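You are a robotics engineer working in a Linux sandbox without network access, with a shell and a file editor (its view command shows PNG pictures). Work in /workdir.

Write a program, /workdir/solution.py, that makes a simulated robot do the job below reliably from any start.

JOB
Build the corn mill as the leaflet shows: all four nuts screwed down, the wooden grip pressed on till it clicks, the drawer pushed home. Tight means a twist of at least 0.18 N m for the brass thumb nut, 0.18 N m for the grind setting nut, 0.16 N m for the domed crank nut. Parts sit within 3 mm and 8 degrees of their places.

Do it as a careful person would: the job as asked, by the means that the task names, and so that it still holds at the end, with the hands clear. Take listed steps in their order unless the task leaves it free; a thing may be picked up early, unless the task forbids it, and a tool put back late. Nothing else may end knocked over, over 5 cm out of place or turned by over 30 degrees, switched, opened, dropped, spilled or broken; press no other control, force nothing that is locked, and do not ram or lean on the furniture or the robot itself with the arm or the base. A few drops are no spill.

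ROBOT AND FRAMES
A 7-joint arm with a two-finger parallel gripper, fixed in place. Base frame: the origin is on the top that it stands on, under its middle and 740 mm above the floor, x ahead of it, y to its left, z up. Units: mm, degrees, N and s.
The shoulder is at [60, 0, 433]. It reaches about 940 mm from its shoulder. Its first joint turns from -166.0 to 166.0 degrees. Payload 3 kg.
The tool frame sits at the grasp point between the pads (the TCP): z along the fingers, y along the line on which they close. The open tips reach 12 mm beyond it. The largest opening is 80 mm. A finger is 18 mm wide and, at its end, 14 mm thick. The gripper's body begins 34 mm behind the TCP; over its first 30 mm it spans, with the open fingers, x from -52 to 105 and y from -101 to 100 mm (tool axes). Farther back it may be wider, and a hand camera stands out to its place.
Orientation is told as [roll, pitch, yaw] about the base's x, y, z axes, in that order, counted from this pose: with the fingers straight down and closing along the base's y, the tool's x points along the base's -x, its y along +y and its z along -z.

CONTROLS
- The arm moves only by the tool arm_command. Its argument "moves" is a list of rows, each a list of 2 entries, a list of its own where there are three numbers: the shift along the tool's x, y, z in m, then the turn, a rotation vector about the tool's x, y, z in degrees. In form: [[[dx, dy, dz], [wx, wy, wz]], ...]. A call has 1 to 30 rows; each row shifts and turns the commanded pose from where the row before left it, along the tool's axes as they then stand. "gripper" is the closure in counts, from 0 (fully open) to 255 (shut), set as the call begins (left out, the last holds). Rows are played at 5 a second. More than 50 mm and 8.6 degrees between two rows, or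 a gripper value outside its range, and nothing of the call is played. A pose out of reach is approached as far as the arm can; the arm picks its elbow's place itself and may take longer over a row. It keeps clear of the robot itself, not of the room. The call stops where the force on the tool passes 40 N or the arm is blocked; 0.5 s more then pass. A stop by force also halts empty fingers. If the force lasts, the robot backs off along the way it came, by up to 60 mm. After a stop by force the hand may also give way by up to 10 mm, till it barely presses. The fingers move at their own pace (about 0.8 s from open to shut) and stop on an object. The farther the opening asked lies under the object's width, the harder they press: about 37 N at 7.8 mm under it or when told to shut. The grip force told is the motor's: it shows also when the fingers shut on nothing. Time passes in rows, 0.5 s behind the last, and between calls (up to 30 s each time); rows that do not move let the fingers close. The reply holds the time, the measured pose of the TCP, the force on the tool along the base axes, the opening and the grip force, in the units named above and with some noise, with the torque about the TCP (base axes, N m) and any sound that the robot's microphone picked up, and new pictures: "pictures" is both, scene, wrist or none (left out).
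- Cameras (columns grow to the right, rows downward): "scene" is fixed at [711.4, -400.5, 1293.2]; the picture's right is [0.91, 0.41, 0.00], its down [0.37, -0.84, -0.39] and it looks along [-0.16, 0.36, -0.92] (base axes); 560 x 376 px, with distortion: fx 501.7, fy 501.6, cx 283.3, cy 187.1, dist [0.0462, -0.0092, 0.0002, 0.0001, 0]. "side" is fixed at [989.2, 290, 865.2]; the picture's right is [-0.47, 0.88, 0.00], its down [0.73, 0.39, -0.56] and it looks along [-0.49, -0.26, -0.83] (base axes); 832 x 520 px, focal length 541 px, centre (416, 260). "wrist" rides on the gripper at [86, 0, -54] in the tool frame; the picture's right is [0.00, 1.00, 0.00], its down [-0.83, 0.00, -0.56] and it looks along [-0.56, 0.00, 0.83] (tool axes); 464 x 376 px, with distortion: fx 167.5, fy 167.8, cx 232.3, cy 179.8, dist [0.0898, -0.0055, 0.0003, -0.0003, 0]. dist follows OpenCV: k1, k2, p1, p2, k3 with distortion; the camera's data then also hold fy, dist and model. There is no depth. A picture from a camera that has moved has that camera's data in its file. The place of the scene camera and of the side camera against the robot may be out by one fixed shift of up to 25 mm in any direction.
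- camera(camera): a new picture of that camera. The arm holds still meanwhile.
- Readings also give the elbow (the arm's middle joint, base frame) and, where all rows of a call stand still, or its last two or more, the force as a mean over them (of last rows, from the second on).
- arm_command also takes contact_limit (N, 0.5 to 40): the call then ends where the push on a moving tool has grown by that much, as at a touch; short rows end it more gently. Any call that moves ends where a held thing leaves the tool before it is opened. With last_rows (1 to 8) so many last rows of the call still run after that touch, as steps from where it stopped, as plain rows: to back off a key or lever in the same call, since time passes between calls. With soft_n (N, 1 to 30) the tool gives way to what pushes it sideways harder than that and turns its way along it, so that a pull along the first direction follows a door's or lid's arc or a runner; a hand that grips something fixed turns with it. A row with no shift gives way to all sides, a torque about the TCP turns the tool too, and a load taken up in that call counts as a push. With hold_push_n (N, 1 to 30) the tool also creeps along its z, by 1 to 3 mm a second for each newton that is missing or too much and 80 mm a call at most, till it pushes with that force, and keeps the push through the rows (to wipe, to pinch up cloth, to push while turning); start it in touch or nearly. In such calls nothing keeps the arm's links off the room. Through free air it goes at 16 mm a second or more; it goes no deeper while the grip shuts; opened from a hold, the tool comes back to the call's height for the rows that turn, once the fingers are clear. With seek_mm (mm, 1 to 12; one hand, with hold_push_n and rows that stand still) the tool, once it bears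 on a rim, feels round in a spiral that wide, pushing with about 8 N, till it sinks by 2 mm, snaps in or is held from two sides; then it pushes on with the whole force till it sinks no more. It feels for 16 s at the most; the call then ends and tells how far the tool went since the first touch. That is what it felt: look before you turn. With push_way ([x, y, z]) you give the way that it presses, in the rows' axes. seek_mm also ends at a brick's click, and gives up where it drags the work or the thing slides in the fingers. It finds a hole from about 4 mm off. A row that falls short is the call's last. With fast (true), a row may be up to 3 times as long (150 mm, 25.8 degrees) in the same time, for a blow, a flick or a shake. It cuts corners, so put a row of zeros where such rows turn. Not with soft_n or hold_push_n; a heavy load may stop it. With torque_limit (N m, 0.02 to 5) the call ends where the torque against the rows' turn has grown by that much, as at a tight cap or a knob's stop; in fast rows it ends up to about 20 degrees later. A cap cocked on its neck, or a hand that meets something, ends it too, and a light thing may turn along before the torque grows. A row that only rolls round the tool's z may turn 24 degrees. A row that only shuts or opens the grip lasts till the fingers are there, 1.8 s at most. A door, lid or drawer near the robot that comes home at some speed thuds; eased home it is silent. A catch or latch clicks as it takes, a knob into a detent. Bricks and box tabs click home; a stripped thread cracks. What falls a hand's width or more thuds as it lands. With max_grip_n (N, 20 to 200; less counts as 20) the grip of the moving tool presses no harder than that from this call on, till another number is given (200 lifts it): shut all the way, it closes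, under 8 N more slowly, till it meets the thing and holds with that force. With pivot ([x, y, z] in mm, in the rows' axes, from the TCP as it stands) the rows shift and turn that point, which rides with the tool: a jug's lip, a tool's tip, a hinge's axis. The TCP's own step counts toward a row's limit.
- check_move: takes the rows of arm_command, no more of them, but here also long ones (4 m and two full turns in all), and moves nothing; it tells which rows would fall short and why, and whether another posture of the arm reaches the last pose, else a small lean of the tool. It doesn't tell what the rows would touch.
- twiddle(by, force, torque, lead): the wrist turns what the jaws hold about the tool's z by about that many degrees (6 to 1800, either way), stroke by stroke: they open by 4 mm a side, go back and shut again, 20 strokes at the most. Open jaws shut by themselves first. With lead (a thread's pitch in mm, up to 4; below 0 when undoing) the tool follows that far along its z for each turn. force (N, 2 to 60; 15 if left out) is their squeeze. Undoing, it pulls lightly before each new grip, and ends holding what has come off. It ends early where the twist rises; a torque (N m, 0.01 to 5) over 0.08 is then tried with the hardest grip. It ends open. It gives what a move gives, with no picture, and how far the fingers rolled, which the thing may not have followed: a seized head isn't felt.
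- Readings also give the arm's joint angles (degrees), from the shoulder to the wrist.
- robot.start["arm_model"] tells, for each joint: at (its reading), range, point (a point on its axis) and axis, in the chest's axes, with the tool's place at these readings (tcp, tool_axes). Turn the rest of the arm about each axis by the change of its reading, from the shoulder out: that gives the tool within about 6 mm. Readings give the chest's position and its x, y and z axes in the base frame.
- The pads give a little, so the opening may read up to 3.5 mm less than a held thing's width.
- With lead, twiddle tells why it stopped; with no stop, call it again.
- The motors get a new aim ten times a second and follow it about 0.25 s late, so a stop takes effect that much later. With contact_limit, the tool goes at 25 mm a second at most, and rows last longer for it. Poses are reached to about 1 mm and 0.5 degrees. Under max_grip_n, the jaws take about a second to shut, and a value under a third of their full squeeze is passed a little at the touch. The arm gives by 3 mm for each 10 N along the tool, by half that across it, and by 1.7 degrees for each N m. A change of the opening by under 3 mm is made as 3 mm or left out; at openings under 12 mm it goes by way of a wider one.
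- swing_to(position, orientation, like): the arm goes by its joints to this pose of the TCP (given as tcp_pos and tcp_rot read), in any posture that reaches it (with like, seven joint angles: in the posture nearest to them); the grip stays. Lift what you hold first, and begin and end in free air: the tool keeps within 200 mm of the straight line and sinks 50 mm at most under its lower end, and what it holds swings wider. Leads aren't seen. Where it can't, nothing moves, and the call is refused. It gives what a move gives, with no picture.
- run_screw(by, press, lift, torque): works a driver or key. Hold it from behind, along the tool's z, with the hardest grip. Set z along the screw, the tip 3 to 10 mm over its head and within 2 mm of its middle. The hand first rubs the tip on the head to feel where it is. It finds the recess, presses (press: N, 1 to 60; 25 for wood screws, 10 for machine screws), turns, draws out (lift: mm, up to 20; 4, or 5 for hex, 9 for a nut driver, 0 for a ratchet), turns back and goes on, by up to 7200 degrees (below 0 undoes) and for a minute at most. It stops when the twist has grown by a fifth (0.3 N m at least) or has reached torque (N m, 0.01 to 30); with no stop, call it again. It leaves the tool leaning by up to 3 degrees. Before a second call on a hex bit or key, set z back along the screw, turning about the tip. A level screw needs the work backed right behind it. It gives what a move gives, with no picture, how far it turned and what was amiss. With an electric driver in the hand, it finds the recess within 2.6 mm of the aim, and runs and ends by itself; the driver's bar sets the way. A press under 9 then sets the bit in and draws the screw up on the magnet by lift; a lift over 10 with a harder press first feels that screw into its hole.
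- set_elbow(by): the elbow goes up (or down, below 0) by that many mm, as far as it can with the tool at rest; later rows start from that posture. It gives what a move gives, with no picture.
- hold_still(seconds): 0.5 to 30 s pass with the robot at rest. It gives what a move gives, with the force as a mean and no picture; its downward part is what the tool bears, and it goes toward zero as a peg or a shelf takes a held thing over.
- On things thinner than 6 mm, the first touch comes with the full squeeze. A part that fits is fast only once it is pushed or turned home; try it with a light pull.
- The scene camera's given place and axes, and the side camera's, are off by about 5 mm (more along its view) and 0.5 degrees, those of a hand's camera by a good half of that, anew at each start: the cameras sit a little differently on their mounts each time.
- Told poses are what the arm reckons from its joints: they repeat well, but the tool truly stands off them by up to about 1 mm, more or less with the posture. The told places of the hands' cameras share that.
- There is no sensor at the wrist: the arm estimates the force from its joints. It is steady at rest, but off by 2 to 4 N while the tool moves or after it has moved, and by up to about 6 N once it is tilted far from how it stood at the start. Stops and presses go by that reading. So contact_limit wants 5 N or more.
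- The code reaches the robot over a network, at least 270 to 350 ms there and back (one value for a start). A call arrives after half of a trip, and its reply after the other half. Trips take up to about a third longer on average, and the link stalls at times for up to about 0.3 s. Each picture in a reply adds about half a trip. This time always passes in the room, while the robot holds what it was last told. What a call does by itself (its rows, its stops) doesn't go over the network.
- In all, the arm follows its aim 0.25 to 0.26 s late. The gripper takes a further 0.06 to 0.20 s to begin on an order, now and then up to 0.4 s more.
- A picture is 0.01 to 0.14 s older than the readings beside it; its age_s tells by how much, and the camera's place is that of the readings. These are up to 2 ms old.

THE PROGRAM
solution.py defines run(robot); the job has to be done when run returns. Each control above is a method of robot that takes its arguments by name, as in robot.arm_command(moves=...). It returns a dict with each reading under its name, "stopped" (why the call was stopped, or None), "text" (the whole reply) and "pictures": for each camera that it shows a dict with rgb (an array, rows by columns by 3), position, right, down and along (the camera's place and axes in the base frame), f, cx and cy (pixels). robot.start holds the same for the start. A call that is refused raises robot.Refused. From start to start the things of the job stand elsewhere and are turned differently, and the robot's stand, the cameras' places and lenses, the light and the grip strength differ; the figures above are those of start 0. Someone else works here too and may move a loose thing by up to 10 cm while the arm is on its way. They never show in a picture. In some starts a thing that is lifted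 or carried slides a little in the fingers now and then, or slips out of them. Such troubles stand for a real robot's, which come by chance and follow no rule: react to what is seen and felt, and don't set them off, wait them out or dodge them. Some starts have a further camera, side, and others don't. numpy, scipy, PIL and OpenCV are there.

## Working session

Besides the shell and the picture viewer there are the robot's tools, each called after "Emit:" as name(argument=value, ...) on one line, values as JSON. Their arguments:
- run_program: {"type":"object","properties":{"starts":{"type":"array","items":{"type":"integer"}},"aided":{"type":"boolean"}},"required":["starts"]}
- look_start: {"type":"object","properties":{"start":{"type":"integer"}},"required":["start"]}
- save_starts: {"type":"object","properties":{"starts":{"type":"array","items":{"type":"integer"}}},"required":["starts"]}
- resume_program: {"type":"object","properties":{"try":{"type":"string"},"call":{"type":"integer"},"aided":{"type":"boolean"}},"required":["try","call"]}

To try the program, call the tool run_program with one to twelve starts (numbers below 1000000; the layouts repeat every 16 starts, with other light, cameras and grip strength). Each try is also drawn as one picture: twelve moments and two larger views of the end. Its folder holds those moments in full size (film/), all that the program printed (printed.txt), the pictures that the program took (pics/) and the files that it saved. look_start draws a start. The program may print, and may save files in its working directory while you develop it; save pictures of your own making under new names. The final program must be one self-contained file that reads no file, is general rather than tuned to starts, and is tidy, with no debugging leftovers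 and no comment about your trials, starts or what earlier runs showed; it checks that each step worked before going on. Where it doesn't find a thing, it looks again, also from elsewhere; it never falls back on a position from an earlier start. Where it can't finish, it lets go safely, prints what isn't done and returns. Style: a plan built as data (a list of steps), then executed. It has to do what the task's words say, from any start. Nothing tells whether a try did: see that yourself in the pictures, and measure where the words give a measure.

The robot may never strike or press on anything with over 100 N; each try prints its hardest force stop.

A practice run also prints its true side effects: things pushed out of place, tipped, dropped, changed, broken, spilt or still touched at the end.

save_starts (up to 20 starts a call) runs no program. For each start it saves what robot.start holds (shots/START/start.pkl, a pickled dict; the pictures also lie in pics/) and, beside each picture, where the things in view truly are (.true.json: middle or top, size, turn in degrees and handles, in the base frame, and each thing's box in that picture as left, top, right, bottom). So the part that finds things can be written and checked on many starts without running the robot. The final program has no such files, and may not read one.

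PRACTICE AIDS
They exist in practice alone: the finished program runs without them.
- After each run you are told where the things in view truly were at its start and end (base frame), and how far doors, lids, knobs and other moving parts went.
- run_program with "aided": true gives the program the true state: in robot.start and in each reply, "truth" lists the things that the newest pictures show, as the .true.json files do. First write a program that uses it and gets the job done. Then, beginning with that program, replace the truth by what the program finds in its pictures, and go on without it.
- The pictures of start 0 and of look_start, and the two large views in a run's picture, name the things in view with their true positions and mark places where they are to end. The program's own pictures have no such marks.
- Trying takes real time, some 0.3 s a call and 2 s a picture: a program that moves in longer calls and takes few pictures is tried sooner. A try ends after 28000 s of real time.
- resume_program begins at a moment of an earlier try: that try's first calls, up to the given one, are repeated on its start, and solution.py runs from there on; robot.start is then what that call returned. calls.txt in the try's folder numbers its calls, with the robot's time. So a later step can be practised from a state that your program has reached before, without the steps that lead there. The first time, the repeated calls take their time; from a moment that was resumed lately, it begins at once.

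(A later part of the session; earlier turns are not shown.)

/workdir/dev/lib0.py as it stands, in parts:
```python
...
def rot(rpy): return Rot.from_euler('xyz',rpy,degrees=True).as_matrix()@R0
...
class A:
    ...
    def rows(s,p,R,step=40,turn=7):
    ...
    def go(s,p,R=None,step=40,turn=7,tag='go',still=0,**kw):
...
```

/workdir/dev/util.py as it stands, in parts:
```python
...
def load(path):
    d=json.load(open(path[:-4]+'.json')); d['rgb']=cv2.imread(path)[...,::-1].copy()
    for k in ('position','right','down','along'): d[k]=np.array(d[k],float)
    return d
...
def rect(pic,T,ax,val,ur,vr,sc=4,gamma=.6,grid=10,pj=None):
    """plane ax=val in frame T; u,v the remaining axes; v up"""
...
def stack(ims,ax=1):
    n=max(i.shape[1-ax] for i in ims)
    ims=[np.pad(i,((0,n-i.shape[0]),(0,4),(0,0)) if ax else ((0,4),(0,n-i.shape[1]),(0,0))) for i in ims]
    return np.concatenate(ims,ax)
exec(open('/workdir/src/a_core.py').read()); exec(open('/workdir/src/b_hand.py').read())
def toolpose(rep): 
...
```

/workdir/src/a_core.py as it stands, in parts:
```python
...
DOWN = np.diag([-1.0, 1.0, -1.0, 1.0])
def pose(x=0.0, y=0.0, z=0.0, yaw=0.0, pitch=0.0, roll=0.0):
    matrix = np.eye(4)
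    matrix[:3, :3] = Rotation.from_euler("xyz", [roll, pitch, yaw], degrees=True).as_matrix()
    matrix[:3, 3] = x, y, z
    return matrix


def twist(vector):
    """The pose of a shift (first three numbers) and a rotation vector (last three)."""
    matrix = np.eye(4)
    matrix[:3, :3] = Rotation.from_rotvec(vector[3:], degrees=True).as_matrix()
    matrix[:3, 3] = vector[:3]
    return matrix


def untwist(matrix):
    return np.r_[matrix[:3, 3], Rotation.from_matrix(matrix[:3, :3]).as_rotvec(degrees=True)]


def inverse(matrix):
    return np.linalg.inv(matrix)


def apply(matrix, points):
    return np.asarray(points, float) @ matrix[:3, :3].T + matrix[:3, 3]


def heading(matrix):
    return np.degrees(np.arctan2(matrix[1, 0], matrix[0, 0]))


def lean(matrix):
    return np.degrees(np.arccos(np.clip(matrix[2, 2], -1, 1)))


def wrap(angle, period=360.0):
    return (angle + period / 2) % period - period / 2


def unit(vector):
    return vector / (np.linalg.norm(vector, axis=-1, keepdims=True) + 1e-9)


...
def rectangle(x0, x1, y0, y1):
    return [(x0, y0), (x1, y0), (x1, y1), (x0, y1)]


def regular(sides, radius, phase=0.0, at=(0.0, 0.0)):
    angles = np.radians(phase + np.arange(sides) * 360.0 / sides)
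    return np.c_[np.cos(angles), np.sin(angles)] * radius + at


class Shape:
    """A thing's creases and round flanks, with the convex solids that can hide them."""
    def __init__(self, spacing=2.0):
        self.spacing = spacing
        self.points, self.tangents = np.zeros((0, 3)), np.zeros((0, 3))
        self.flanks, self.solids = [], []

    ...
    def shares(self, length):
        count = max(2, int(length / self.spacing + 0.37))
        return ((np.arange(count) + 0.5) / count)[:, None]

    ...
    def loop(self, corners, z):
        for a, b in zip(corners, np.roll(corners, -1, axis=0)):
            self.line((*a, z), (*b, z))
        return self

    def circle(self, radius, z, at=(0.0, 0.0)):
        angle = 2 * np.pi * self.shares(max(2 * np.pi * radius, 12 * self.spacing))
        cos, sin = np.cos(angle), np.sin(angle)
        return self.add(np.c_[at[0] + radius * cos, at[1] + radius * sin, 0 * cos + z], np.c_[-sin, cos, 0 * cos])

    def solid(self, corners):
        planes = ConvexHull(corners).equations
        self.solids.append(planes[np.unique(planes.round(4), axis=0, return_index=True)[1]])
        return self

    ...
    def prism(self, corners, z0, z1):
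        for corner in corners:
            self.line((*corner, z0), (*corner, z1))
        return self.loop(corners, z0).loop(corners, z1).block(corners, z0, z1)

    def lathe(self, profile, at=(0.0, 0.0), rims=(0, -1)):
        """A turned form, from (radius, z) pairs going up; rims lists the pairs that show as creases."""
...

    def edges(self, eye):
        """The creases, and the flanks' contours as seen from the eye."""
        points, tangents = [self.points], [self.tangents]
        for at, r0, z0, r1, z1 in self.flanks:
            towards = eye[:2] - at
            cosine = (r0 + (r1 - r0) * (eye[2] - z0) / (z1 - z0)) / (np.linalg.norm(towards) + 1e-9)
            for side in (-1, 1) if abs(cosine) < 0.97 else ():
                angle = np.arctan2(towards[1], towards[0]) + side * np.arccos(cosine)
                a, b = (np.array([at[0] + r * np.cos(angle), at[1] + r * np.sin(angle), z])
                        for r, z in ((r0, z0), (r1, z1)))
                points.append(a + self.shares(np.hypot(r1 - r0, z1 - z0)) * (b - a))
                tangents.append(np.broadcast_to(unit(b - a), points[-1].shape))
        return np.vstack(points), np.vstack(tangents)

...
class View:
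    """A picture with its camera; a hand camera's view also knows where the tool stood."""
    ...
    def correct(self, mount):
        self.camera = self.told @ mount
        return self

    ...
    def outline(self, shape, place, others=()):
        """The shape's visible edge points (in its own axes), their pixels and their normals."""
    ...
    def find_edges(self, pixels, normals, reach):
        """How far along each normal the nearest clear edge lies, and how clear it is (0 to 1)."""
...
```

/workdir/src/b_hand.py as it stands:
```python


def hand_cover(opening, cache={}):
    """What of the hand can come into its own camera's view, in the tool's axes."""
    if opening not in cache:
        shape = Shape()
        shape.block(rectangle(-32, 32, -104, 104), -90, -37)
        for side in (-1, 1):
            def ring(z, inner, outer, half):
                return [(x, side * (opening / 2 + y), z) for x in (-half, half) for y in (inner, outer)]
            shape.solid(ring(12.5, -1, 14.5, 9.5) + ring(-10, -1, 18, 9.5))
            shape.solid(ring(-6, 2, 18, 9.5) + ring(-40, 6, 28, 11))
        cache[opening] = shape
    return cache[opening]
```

View /workdir/dev/t.png

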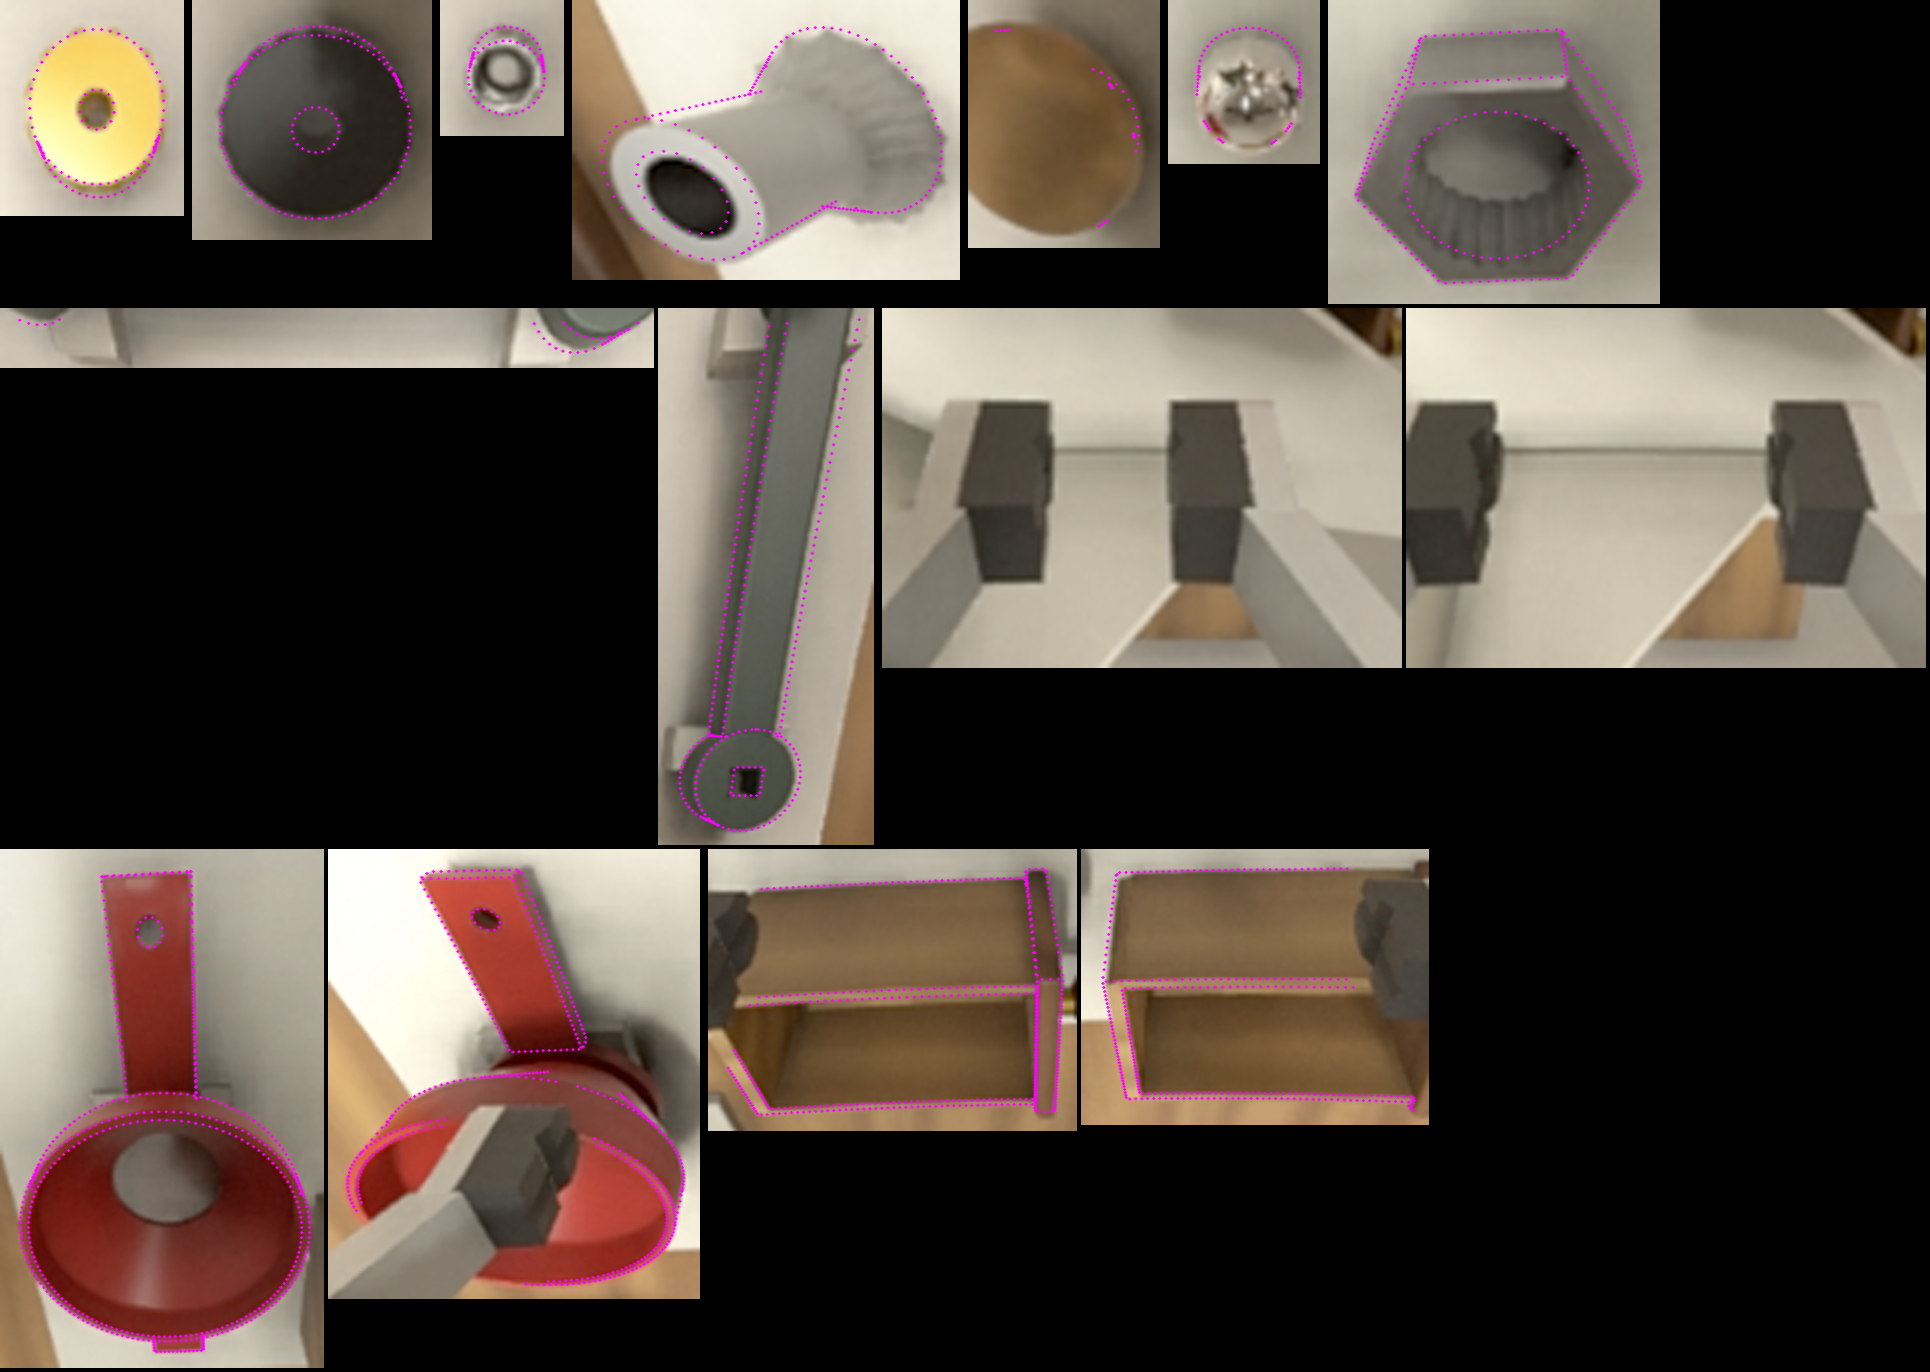

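```bash
cd /workdir
cat > dev/p1.py <<'E'
def run(robot):
    a=A(robot)
    a.go([450,0,280],rot([0,0,0]))
    def chk(way):
        cp,cR=a.cp,a.cR; rows=[]
        for p,R in way:
            p=np.array(p,float); rows+=a.rows(p,R,step=1000,turn=100); a.cp,a.cR=p,R
        a.cp,a.cR=cp,cR
        return robot.check_move(moves=rows)
    first=True
    for yaw in (0,-90,180,90):
      for tilt in (0,10,20,30,40,50):
        R=Rot.from_euler('y',tilt,degrees=True).as_matrix()@rot([0,0,yaw])
        Rm=rot([0,0,yaw/2])
        r=chk([([450,0,200],Rm),([450,0,100],R),([450,0,20],R),([150,0,20],R)])
        if first: print(r); first=False
        print('LOW',yaw,tilt,r['text'][:400])
        r=chk([([450,0,200],Rm),([450,0,100],R),([450,0,100],R),([150,0,100],R)])
        print('HIGH',yaw,tilt,r['text'][:400])
    print(robot.start['arm_model'])
E
cat dev/lib0.py dev/p1.py > solution.py
```

```text
(no output)
```

Emit:
run_program(starts=[0], aided=true)

```text
start 0: the program ran to its end; ended at 20 s after 49 calls; force stops 0; side effects: none; picture: runs/005_start0/film.png
truly, at the start (base frame, mm): corn mill body middle [528.0, -86.0, 96.0], turned -165.0 degrees; meal drawer middle [835.0, 38.0, 31.0], turned -177.0 degrees; burr spring middle [332.0, -8.0, 16.0], turned -176.0 degrees; ring burr middle [709.0, 55.0, 20.0], turned -177.0 degrees; cone burr middle [341.0, -122.0, 35.0], turned -176.0 degrees; mill hopper middle [787.0, -96.0, 35.0], turned -177.0 degrees; mill crank middle [254.0, 51.0, 32.0], turned -176.0 degrees; brass thumb nut middle [262.0, -13.0, 16.0], turned -176.0 degrees; brass thumb nut middle [193.0, -19.0, 16.0], turned -176.0 degrees; grind setting nut middle [271.0, -118.0, 16.0], turned -176.0 degrees;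 domed crank nut middle [713.0, -15.0, 19.0], turned -177.0 degrees; wooden crank grip middle [201.0, -123.0, 27.0], turned -176.0 degrees
truly, at the end (base frame, mm): corn mill body middle [528.0, -86.0, 96.0], turned -165.0 degrees; meal drawer middle [835.0, 38.0, 31.0], turned -177.0 degrees; burr spring middle [332.0, -8.0, 16.0], turned -176.0 degrees; ring burr middle [709.0, 55.0, 20.0], turned -177.0 degrees; cone burr middle [341.0, -122.0, 35.0], turned -176.0 degrees; mill hopper middle [787.0, -96.0, 35.0], turned -177.0 degrees; mill crank middle [254.0, 51.0, 32.0], turned -176.0 degrees; brass thumb nut middle [262.0, -13.0, 16.0], turned -176.0 degrees; brass thumb nut middle [193.0, -19.0, 16.0], turned -176.0 degrees; grind setting nut middle [271.0, -118.0, 16.0], turned -176.0 degrees; domed crank nut middle [713.0, -15.0, 19.0], turned -177.0 degrees; wooden crank grip middle [201.0, -123.0, 27.0], turned -176.0 degrees; mill crank board middle [265.0, -48.0, 9.0], turned -176.0 degrees; corn mill leaflet middle [580.0, -315.0, 133.0], turned 180.0 degrees; mill hopper board middle [784.0, -26.0, 7.0], turned -177.0 degrees
uld fall short: row 4 (row 4: joint 4, 6 at its end (1 is at the shoulder); short by 122.0 mm and 1.0 degrees; no clear posture reaches the last pose from here)
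LOW 90 10 would fall short: row 4 (row 4: the arm would meet the robot's body; short by 92.0 mm and 0.0 degrees; no clear posture reaches the last pose from here)
HIGH 90 10 would fall short: row 4 (row 4: the arm would meet the robot's body; short by 103.0 mm and 0.0 degrees; no clear posture reaches the last pose from here)
LOW 90 20 would fall short: row 4 (row 4: the arm would meet the robot's body; short by 78.0 mm and 0.0 degrees; no clear posture reaches the last pose from here)
HIGH 90 20 would fall short: row 4 (row 4: the arm would meet the robot's body; short by 92.0 mm and 0.0 degrees; no clear posture reaches the last pose from here)
LOW 90 30 would fall short: row 4 (row 4: the arm would meet the robot's body; short by 63.0 mm and 0.0 degrees; no clear posture reaches the last pose from here)
HIGH 90 30 would fall short: row 4 (row 4: the arm would meet the robot's body; short by 77.0 mm and 0.0 degrees; no clear posture reaches the last pose from here)
LOW 90 40 would fall short: row 4 (row 4: the arm would meet the robot's body; short by 47.0 mm and 0.0 degrees; no clear posture reaches the last pose from here)
HIGH 90 40 would fall short: row 4 (row 4: the arm would meet the robot's body; short by 59.0 mm and 0.0 degrees; no clear posture reaches the last pose from here)
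LOW 90 50 would fall short: row 4 (row 4: the arm would meet the robot's body; short by 33.0 mm and 0.0 degrees; no clear posture reaches the last pose from here)
HIGH 90 50 would fall short: row 4 (row 4: the arm would meet the robot's body; short by 50.0 mm and 0.0 degrees; no clear posture reaches the last pose from here)
{'at': [24.28, 3.93, 0.76, 135.41, -0.09, 40.68, 25.11], 'range': [[-164.0, 164.0], [-99.0, 99.0], [-164.0, 164.0], [6.0, 174.0], [-164.0, 164.0], [-33.0, 179.0], [-209.0, 119.0]], 'point': [[60.0, 0.0, 0.0], [60.0, 0.0, 0.0], [79.8, 8.9, 315.3], [154.3, 43.7, 309.6], [437.7, 176.3, 72.1], [437.7, 176.3, 72.1], [517.3, 213.6, -34.9]], 'axis': [[0.0, 0.0, 1.0], [-0.4111, 0.9116, 0.0], [0.0625, 0.0282, 0.9976], [-0.4231, 0.9061, 0.0009], [0.5901, 0.2763, -0.7586], [-0.4243, 0.9055, -0.0002], [-0.0002, -0.0002, -1.0]], 'slides': [False, False, False, False, False, False, False], 'tcp': [517.3, 213.6, -134.9], 'tool_axes': [[-1.0, 0.0001, 0.0002], [0.0001, 1.0, -0.0002], [-0.0002, -0.0002, -1.0]]}
```

```bash
cd /workdir; sed -n 2p runs/005_start0/printed.txt | cut -c1-500; grep -E "^(LOW|HIGH)" runs/005_start0/printed.txt | sed -e 's/would fall short: row 4 (row 4: //; s/the arm would meet the robot.s body/BODY/; s/ at its end (1 is at the shoulder)//; s/; no clear posture reaches the last pose from here)//; s/short by //; s/ degrees//' | cut -c1-120 | paste - -; python3 - <<'E'
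import sys; sys.path.insert(0,'/workdir/dev')
from util import *
ims=[]
for i,c in ((0,'scene'),(15,'scene'),(10,'scene')):
    s=pickle.load(open(f'/workdir/shots/{i}/start.pkl','rb'))
    ims.append(rect(s['pictures'][c],np.eye(4),2,100,(-200,350),(-300,250),sc=1.1,grid=50,gamma=.7))
s=pickle.load(open(f'/workdir/shots/10/start.pkl','rb'))
cv2.imwrite('/workdir/dev/t.png',stack([stack(ims),stack([cv2.resize(pickle.load(open(f'/workdir/shots/{i}/start.pkl','rb'))['pictures']['side']['rgb'][20:300,450:800,::-1],None,fx=1.7,fy=1.7) for i in (10,15,11)])],0))
E
```

```text
{'stopped': None, 'text': "would fall short: row 4 (row 4: the arm would meet the robot's body; short by 108.0 mm and 0.0 degrees; no clear posture reaches the last pose from here)", 'would fall short': "row 4 (row 4: the arm would meet the robot's body; short by 108.0 mm and 0.0 degrees; no clear posture reaches the last pose from here)", 'truth': [{'name': 'corn mill body', 'centre': [528.0, -86.0, 96.0], 'size': [200.0, 160.0, 192.0], 'yaw': -165.0, 'tilt': 0, 'foot_top_z': [0.0, 193.0]}, {'n
LOW 0 0 BODY; 108.0 mm and 0.0	HIGH 0 0 joint 4, 6; 122.0 mm and 1.0
LOW 0 10 BODY; 92.0 mm and 0.0	HIGH 0 10 BODY; 106.0 mm and 0.0
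LOW 0 20 BODY; 80.0 mm and 0.0	HIGH 0 20 BODY; 86.0 mm and 0.0
LOW 0 30 BODY; 66.0 mm and 0.0	HIGH 0 30 BODY; 69.0 mm and 0.0
LOW 0 40 BODY; 48.0 mm and 0.0; no clear posture reaches the last pose from here; it does with the tool turned by [0.0, 	HIGH 0 40 BODY; 48.0 mm and 0.0
LOW 0 50 BODY; 28.0 mm and 0.0; no clear posture reaches the last pose from here; it does with the tool turned by [0.0, 	HIGH 0 50 BODY; 30.0 mm and 0.0
LOW -90 0 BODY; 99.0 mm and 0.0	HIGH -90 0 joint 4, 6; 122.0 mm and 1.0
LOW -90 10 BODY; 94.0 mm and 0.0	HIGH -90 10 BODY; 103.0 mm and 0.0
LOW -90 20 BODY; 78.0 mm and 0.0	HIGH -90 20 BODY; 92.0 mm and 0.0
LOW -90 30 BODY; 63.0 mm and 0.0	HIGH -90 30 BODY; 77.0 mm and 0.0
LOW -90 40 BODY; 47.0 mm and 0.0	HIGH -90 40 BODY; 59.0 mm and 0.0
LOW -90 50 BODY; 33.0 mm and 0.0	HIGH -90 50 BODY; 50.0 mm and 0.0
LOW 180 0 BODY; 56.0 mm and 0.0	HIGH 180 0 BODY; 64.0 mm and 0.0
LOW 180 10 BODY; 42.0 mm and 0.0	HIGH 180 10 BODY; 55.0 mm and 0.0
LOW 180 20 BODY; 50.0 mm and 0.0; no clear posture reaches the last pose from here; it does with the tool turned by [0.0	HIGH 180 20 joint 4, 7; 88.0 mm and 0.0
LOW 180 30 BODY; 20.0 mm and 0.0; no clear posture reaches the last pose from here; it does with the tool turned by [0.0	HIGH 180 30 joint 4, 7; 48.0 mm and 0.0
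LOW 180 40 BODY; 9.0 mm and 0.0; no clear posture reaches the last pose from here; it does with the tool turned by [-8.0	HIGH 180 40 BODY; 23.0 mm and 0.0
LOW 180 50 every row is in reach	HIGH 180 50 would fall short: row 5 (row 5: BODY; 14.0 mm and 0.0
LOW 90 0 BODY; 108.0 mm and 0.0	HIGH 90 0 joint 4, 6; 122.0 mm and 1.0
LOW 90 10 BODY; 92.0 mm and 0.0	HIGH 90 10 BODY; 103.0 mm and 0.0
LOW 90 20 BODY; 78.0 mm and 0.0	HIGH 90 20 BODY; 92.0 mm and 0.0
LOW 90 30 BODY; 63.0 mm and 0.0	HIGH 90 30 BODY; 77.0 mm and 0.0
LOW 90 40 BODY; 47.0 mm and 0.0	HIGH 90 40 BODY; 59.0 mm and 0.0
LOW 90 50 BODY; 33.0 mm and 0.0	HIGH 90 50 BODY; 50.0 mm and 0.0
```

View /workdir/dev/t.png

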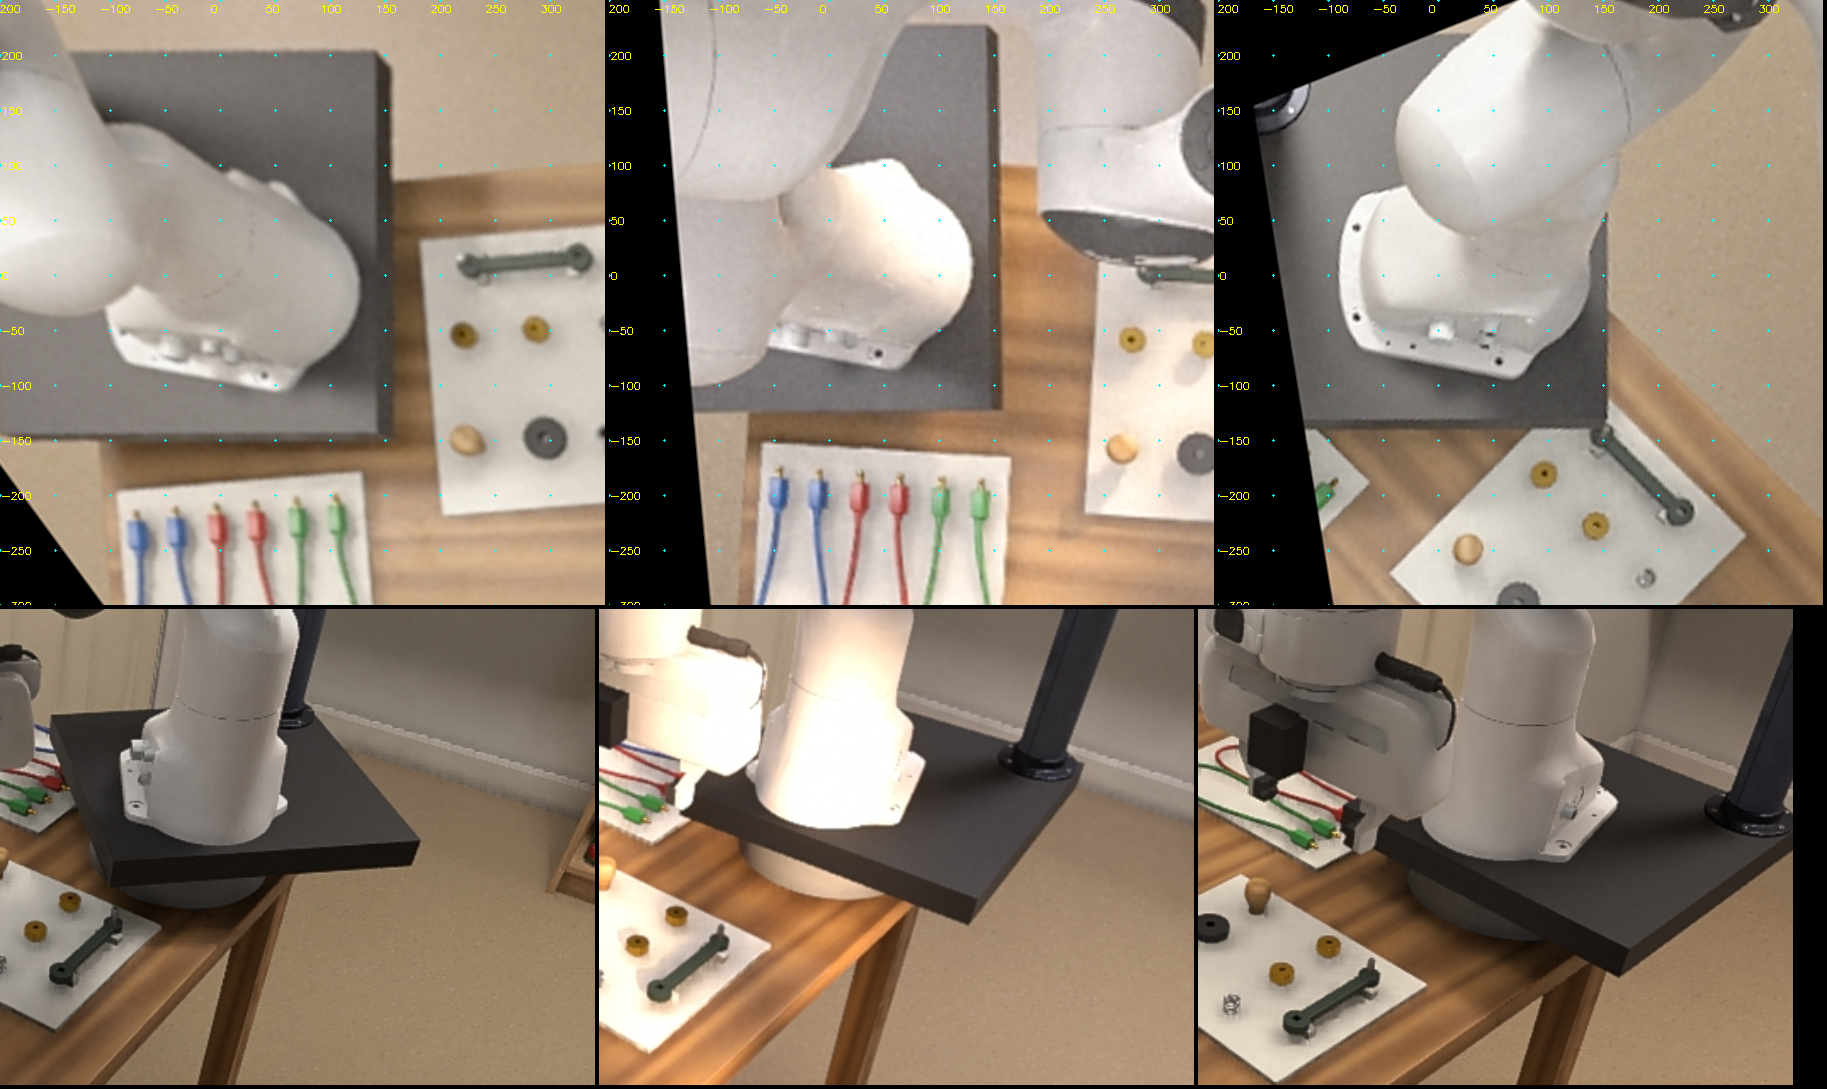

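```bash
cd /workdir
python3 - <<'E'
import re
p='/workdir/src/a_core.py'; s=open(p).read()
s=s.replace("self.flanks, self.solids = [], []","self.flanks, self.balls, self.solids = [], [], []")
s=s.replace('''    def edges(self, eye):
        """The creases, and the flanks' contours as seen from the eye."""
        points, tangents = [self.points], [self.tangents]
''','''    def ball(self, radius, z):
        self.balls.append((np.array([0.0, 0.0, z]), radius))
        rings = [(radius * np.cos(angle), z + radius * np.sin(angle)) for angle in np.radians([-70, -35, 0, 35, 70])]
        return self.solid([(*corner, height) for r, height in rings for corner in regular(10, r)])

    def edges(self, eye):
        """The creases, and the contours of flanks and balls as seen from the eye."""
        points, tangents = [self.points], [self.tangents]
        for centre, radius in self.balls:
            sight, share = unit(eye - centre), radius / np.linalg.norm(eye - centre)
            across = unit(np.cross(sight, (0.01, 0.02, 1.0)))
            angle = 2 * np.pi * self.shares(2 * np.pi * radius)
            spokes = np.cos(angle) * across + np.sin(angle) * np.cross(sight, across)
            points.append(centre + radius * (share * sight + np.sqrt(max(1 - share ** 2, 0)) * spokes))
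            tangents.append(np.cross(sight, spokes))
''')
open(p,'w').write(s)
E
cat > src/c_shapes.py <<'E'


# ---------------------------------------------------------------- the kit

STUD_X, CRANK_LENGTH = 83.1, 104.5


def body_shape():
    """Origin on the table under the spindle; the drawer's opening faces -y."""
    shape = Shape(3.0)
    shape.prism(rectangle(-98.3, 98.3, -65.9, 65.9), 74.5, 80)
    shape.prism(rectangle(-99.8, 99.8, -84.8, 75.1), 0, 10.5)
    shape.prism(rectangle(-80.7, 80.7, -62, 62), 10.5, 74.5)
    slot = [(-45.4, -62, 11), (-45.4, -62, 57.6), (45.4, -62, 57.6), (45.4, -62, 11)]
    for a, b in zip(slot, slot[1:]):
        shape.line(a, b)
    shape.spacing = 1.5
    shape.lathe([(39.3, 80), (39.3, 91.5)]).loop(regular(6, 32.0, 30), 91.5)
    for x in (-STUD_X, STUD_X):
        shape.lathe([(12.9, 80), (10, 87), (10, 103.6)], (x, 0)).lathe([(2.5, 103.6), (2.5, 125)], (x, 0), (-1,))
    shape.lathe([(4.9, 82), (4.9, 167)], rims=(-1,)).prism(regular(4, 5.0, 45), 167, 176.5)
    return shape.lathe([(2.9, 176.5), (2.9, 191.5)], rims=(-1,))


def drawer_shape():
    """Origin under the middle of the front panel's inner face; the box runs along +y."""
    shape = Shape(2.5).prism(rectangle(-43.6, 43.6, 0, 116), 0, 43).loop(rectangle(-38.9, 38.9, 0, 110.5), 43)
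    return shape.prism(rectangle(-49, 49, -8, 0), 0, 44.5)


def hopper_shape():
    shape = Shape(2.0).lathe([(22, 5.5), (45.8, 28.4), (45.8, 41.8)], rims=(1, 2)).circle(43.4, 41.8)
    for side in (-1, 1):
        shape.prism(rectangle(side * 31, side * 96, -11.9, 11.9), 0, 4.5).circle(3.6, 4.5, (side * STUD_X, 0))
    return shape


def crank_shape():
    """Origin under the square hole; the arm runs along +x."""
    shape = Shape(1.5).lathe([(12.7, 0), (12.7, 11.5)]).loop(regular(4, 5.1, 45), 11.5)
    shape.prism(rectangle(11, CRANK_LENGTH - 8, -6.9, 6.9), 1.2, 9.6)
    end = (CRANK_LENGTH, 0)
    return shape.lathe([(11, 1), (11, 9.6)], end).lathe([(4, 9.6), (4, 27)], end, (-1,))


SHAPES = {
    "body": body_shape(),
    "drawer": drawer_shape(),
    "spring": Shape(1.5).lathe([(8.1, 0), (8.1, 15)]),
    "ring burr": Shape(2.0).prism(regular(6, 30.1, 30), 0, 23).circle(19.3, 23),
    "cone burr": Shape(1.5).lathe([(16.6, 0), (9.1, 23), (9.1, 54)]).circle(5.3, 54),
    "hopper": hopper_shape(),
    "thumb nut": Shape(1.5).lathe([(12.1, 0), (12.1, 16.2)]).circle(3.1, 16.2),
    "grind nut": Shape(1.5).lathe([(20.2, 0), (20.2, 15.2)]).circle(5, 15.2),
    "crank": crank_shape(),
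    "domed nut": Shape(1.5).lathe([(11.9, 0), (11.7, 11)], rims=(0,)).ball(11.4, 11.2),
    "grip": Shape(1.5).lathe([(8.7, 0), (8.5, 8), (13.2, 19)], rims=(0,)).ball(14.2, 24.5),
}
E
cat > src/d_fit.py <<'E'


# ---------------------------------------------------------------- fitting outlines to pictures

def fit(views, shape, place, slack, reaches=(4, 3, 2, 2, 1.5, 1.5), others=(), mount=None):
    """Pulls the shape's outline onto the pictures' edges.

    slack gives, for the shape's three shifts and three turns, how far each may be off (0 holds it).
    With a mount, the hand camera's seat is fitted too. Returns the place, the share of the outline
    that lies on edges, and the mount."""
    slack = np.r_[slack, np.zeros(6) if mount is None else (4, 4, 4, 0.6, 0.6, 0.6)]
    free = np.flatnonzero(slack)
    nudges = [twist(np.eye(6)[index % 6] * 1e-3) for index in free]
    start, moved, support = (place, mount), np.zeros(12), 0.0
    for reach in reaches:
        slopes, offsets, clarity = [], [], []
        for view in views:
            if mount is not None:
                view.correct(mount)
            _, points, pixels, normals = view.outline(shape, place, others)
            if len(points) < 8:
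                continue
            seen = inverse(view.camera) @ place
            shifted = [seen @ nudge if index < 6 else inverse(nudge) @ seen for index, nudge in zip(free, nudges)]
            slopes.append(np.array([((view.pixels(apply(matrix, points)) - pixels) * normals).sum(axis=1) * 1e3
                                    for matrix in shifted]).T)
            offset, clear = view.find_edges(pixels, normals, reach)
            offsets.append(offset)
            clarity.append(clear)
        if not slopes:
            return place, 0.0, mount
        slopes, offsets, clarity = np.vstack(slopes), np.hstack(offsets), np.hstack(clarity)
        step, stiffness = np.zeros(len(free)), 1.0 / slack[free] ** 2
        for _ in range(5):
            weight = clarity / (1 + ((offsets - slopes @ step) / (0.35 * reach)) ** 2) ** 2
            step = np.linalg.solve(slopes.T @ (slopes * weight[:, None]) + np.diag(stiffness),
                                   slopes.T @ (weight * offsets) - stiffness * moved[free])
        moved[free] += step
        place = start[0] @ twist(moved[:6])
        mount = None if mount is None else start[1] @ twist(moved[6:])
        support = float(np.mean(clarity * (np.abs(offsets - slopes @ step) < 0.8)))
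    return place, support, mount
E
cat > src/e_arm.py <<'E'


# ---------------------------------------------------------------- the arm

SHOULDER = np.array([60.0, 0.0])


def hand(point, yaw, pitch=0.0, roll=0.0):
    """The tool's pose with the fingers down. At yaw 0 they close along y and the camera looks towards +x."""
    return pose(*point, yaw, pitch, roll) @ DOWN


def raised(matrix, height):
    return pose(z=height) @ matrix


def bearing(point):
    return np.degrees(np.arctan2(point[1] - SHOULDER[1], point[0] - SHOULDER[0]))


def to_polar(tool):
    """Distance and bearing from the shoulder, height, the wrist's turn, and the tilt as a rotation vector."""
    azimuth = bearing(tool[:3, 3])
    turn = Rotation.from_matrix((pose(yaw=-azimuth) @ tool @ DOWN)[:3, :3])
    _, _, z, w = turn.as_quat()
    spin = wrap(np.degrees(2 * np.arctan2(z, w)) - 45) + 45
    tilt = (turn * Rotation.from_euler("z", -spin, degrees=True)).as_rotvec(degrees=True)
    return np.array([np.linalg.norm(tool[:2, 3] - SHOULDER), azimuth, tool[2, 3], spin, tilt[0], tilt[1]])


def from_polar(polar):
    distance, azimuth, height, spin, tilt_x, tilt_y = polar
    return pose(*SHOULDER, 0, azimuth) @ twist([distance, 0, height, tilt_x, tilt_y, 0]) @ pose(yaw=spin) @ DOWN


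def line_path(start, end, step=30.0, turn=7.0):
    """Poses along the straight line, one for each row."""
    rotation = untwist(inverse(start) @ end)[3:]
    shift = end[:3, 3] - start[:3, 3]
    count = int(np.ceil(max(np.linalg.norm(shift) / step, np.linalg.norm(rotation) / turn, 1e-6)))
    return [pose(*shift * share) @ start @ twist(np.r_[0, 0, 0, rotation * share])
            for share in np.arange(1, count + 1) / count]


def arc_path(start, end, step=42.0, turn=7.5):
    """Poses on a way round the robot's foot, with the wrist turning the way that its joint allows."""
    a, b = to_polar(start), to_polar(end)
    change = b - a
    length = np.linalg.norm([change[0], np.radians(change[1]) * max(a[0], b[0]), change[2]])
    angle = np.linalg.norm([change[1] + change[3], *change[4:]]) + 0.3 * abs(change[1])
    count = int(np.ceil(max(length / step, angle / turn, 1e-6)))
    return [from_polar(a + change * share) for share in np.arange(1, count + 1) / count]


def rows_of(start, path):
    steps = [untwist(inverse(a) @ b) for a, b in zip([start, *path], path)]
    return [[(step[:3] / 1000).tolist(), step[3:].tolist()] for step in steps]


class Arm:
    """Keeps track of the commanded pose (aim) and the measured one (tool)."""

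    def __init__(self, robot):
        self.robot = robot
        self.read(robot.start)
        self.aim = self.tool

    def read(self, reply):
        self.reply = reply
        roll, pitch, yaw = reply["tcp_rot"]
        self.tool = hand(reply["tcp_pos"], yaw, pitch, roll)
        self.opening = reply["gripper_width"]
        self.force = np.array(reply["wrist_force"], float)

    def call(self, control, **arguments):
        """Runs a control that moves the arm in its own way."""
        self.read(getattr(self.robot, control)(**arguments))
        self.aim = self.tool
        return self.reply

    def follow(self, path, **options):
        """Plays the poses as rows; tells whether the arm got through them."""
        for first in range(0, len(path), 30):
            piece = path[first:first + 30]
            self.read(self.robot.arm_command(moves=rows_of(self.aim, piece), **options))
            self.aim = piece[-1]
            if self.reply["stopped"] or "out of reach" in self.reply["text"]:
                self.aim = self.tool
                return False
        if "hold_push_n" in options or "soft_n" in options:
            self.aim = self.tool
        return True

    def line(self, end, step=30.0, turn=7.0, rest=0, **options):
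        return self.follow(line_path(self.aim, end, step, turn) + [end] * rest, **options)

    def settle(self, target, within=0.25, tries=4):
        """Nudges the aim till the tool stands at the target, sideways."""
        for _ in range(tries):
            miss = target[:3, 3] - self.tool[:3, 3]
            if np.linalg.norm(miss[:2]) < within and abs(miss[2]) < 1:
                return
            self.line(pose(*miss * 0.8) @ self.aim, rest=1)

    def jaws(self, opening, **options):
        self.follow([self.aim], gripper=int(round(255 * (1 - opening / 80))), **options)
        return self.opening
E
cat > dev/dbg.py <<'E'

# ---- dev only
import pickle as _pk
class Spy:
    def __init__(s,robot):
        s.r=robot; s.start=robot.start; s.Refused=robot.Refused; s.log=[]; s.n=0; s.tag=''; s.truth={}; s.last=robot.start; s.note(robot.start)
    def note(s,rep):
        s.lasttruth=rep.get('truth') or getattr(s,'lasttruth',[])
        for t in rep.get('truth') or []: s.truth[t['name']]=t
    def __getattr__(s,name):
        def f(**k):
            rep=getattr(s.r,name)(**k); s.n+=1; s.note(rep)
            opts={a:b for a,b in k.items() if a!='moves'}
            if 'tcp_pos' in rep:
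                s.last=rep
                print(f"#{s.n} {name[:3]}{len(k.get('moves',[]))} {opts or ''} t{rep['time_s']:.0f} p{rep['tcp_pos']} r{rep['tcp_rot']} F{rep['wrist_force']} M{rep['moment']} w{rep['gripper_width']} g{rep['grasp_force']} j7 {rep['joint angles'][6]:.0f}".replace(', ',','))
            else: print(f"#{s.n} {name} {opts or ''}")
            known=('time_s','tcp_pos','tcp_rot','wrist_force','moment','gripper_width','grasp_force','joint','elbow','chest','stops so','taken','mean force')
            for l in rep['text'].split('\n'):
                if not l.startswith(known): print('     >',l[:260])
            s.log.append((s.tag,rep)); return rep
        return f
    def save(s): _pk.dump(s.log,open('log.pkl','wb'))
def show(T): return f"{T[:3,3].round(2).tolist()} yaw {heading(T):.2f} lean {lean(T):.2f}"
TRUE={'body':('corn mill body',(0,5),0),'drawer':('meal drawer',(0,-44.5),8),'spring':('burr spring',(0,0),8),'ring burr':('ring burr',(0,0),8),'cone burr':('cone burr',(0,0),8),'hopper':('mill hopper',(0,0),14),'thumb nut':('brass thumb nut',(0,0),8),'grind nut':('grind setting nut',(0,0),8),'crank':('mill crank',(-51.3,0),18),'domed nut':('domed crank nut',(0,0),8),'grip':('wooden crank grip',(0,0),8)}
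def true_place(t,name):
    n,off,z=TRUE[name]; return pose(*t['centre'][:2],t['foot_top_z'][0],t['yaw'])@pose(*off)
E
cat > dev/exp.py <<'E'
class X:
    def __init__(s,robot,mount=None,body=None):
        s.r=Spy(robot); s.a=Arm(s.r); s.mount=np.eye(4) if mount is None else twist(np.array(mount)); s.body=None if body is None else pose(body[0],body[1],0,body[2])
    def snap(s,tag=''):
        s.r.tag=tag; p=s.r.camera(camera='wrist')['pictures']['wrist']
        return View(p,s.a.tool,s.a.opening).correct(s.mount)
    def travel(s,T,h=250,rest=1):
        a=s.a; up=raised(a.aim,max(0,h-a.aim[2,3])); over=raised(T,max(0,h-T[2,3]))
        ok=a.follow(line_path(a.aim,up,35)+arc_path(up,over)+line_path(over,T,30)+[T]*rest)
        if not ok: raise RuntimeError('travel')
    def tr(s,name): return true_place(s.r.truth[TRUE[name][0]],name)
    def calibrate(s):
        B=s.tr('body'); V=[]; az=bearing(B[:3,3])
        for k in (-100,-10,80,170):
            s.travel(hand(B[:3,3]+[0,0,225],az+k),h=225 if V else 300,rest=2); V.append(s.snap('cal'))
        s.body,q,s.mount=fit(V,SHAPES['body'],B,(5,5,0,0,0,3),(8,8,6,6,4,4,3,2,2,1.5,1.5),mount=np.eye(4))
        print('CAL',untwist(s.mount).round(3).tolist(),[*s.body[:2,3].round(2).tolist(),round(heading(s.body),2)],q)
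    def locate(s,name,P,yaw,h=250,z=95):
        s.travel(hand([*P[:2,3],z],yaw),h,rest=2); v=s.snap(name)
        P,q,_=fit([v],SHAPES[name],P,(5,5,0,0,0,3 if name in('ring burr','crank','hopper','drawer') else 0))
        print('LOC',name,show(P),q); return P
    def grasp(s,name,P,G,opening,force=200):
        a=s.a; a.line(raised(G,30),gripper=int(255*(1-opening/80))); a.line(G,8,rest=1,contact_limit=10); a.settle(G)
        a.jaws(0,max_grip_n=force); a.follow([a.aim]*2)
        s.held=inverse(a.tool)@P; print('HELD',name,show(s.held@DOWN)); s.held[1,3]=0
        s.inhand(name)
    def inhand(s,name):
        v=s.snap('held '+name); H,q,_=fit([v],SHAPES[name],v.tool@s.held,(3,3,3,5,5,3 if name in('ring burr','crank','hopper','drawer') else 0),(3,2,2,1.5,1.5))
        print('INHAND',name,untwist(inverse(v.tool@s.held)@H).round(2),round(q,2)); return v
    def truth(s,*names):
        s.r.camera(camera='scene')
        for t in s.r.lasttruth:
            if any(n in t['name'] for n in names): print('TRUTH',t)
E
cat > dev/p1.py <<'E'
def run(robot):
    x=X(robot); a=x.a
    try:
        x.calibrate(); B=x.body; by=heading(B)+180
        # hull of the hand by touch on the table in front of the mill
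        spot=apply(B,[0,-170,0])
        x.travel(hand(spot+[0,0,60],by),250); a.jaws(0)
        for pitch in (0,45,55,-20,-30):
            a.line(hand(spot+[0,0,60],by,pitch),rest=1); a.line(raised(a.aim,-25 if pitch>-25 else -10),5)
            a.line(raised(a.aim,-40),1.4,contact_limit=5); print('TOUCH',pitch,a.tool[2,3]); a.line(raised(a.aim,45))
        a.line(hand(spot+[0,0,80],by)); a.jaws(80)
        for name,gz,op,zrel in (('spring',14,40,161),('ring burr',26,75,161),('cone burr',54,45,161)):
            P=x.tr(name); yaw=heading(P)+180+(-90 if name=='ring burr' else 0)
            P=x.locate(name,P,yaw,z=95 if name!='cone burr' else 130); yaw=heading(P)+180+(-90 if name=='ring burr' else 0)
            x.grasp(name,P,hand(P[:3,3]+[0,0,gz],yaw),op,force=20 if name=='spring' else 200)
            rel=heading(P)-heading(B)
            T=B@pose(z=197)@inverse(x.held); x.travel(T,T[2,3]+15,rest=2); a.settle(T); x.inhand(name)
            a.line(raised(a.aim,-15),1.5,contact_limit=6)
            a.line(raised(a.aim,zrel-a.aim[2,3]),3,contact_limit=6,rest=2); x.snap('low')
            a.jaws(min(80,a.opening+14)); a.line(raised(a.aim,225-a.aim[2,3]),rest=1,gripper=0); x.snap('after'); x.truth(name.split()[0])
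    finally: x.r.save()
E
cat > dev/mk.sh <<'E'
cd /workdir; cat src/a_core.py src/b_hand.py src/c_shapes.py src/d_fit.py src/e_arm.py dev/dbg.py dev/exp.py dev/p1.py > solution.py; python3 -c "exec(open('/workdir/solution.py').read())"; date
E
sh dev/mk.sh
```

```text
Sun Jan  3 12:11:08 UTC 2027
```

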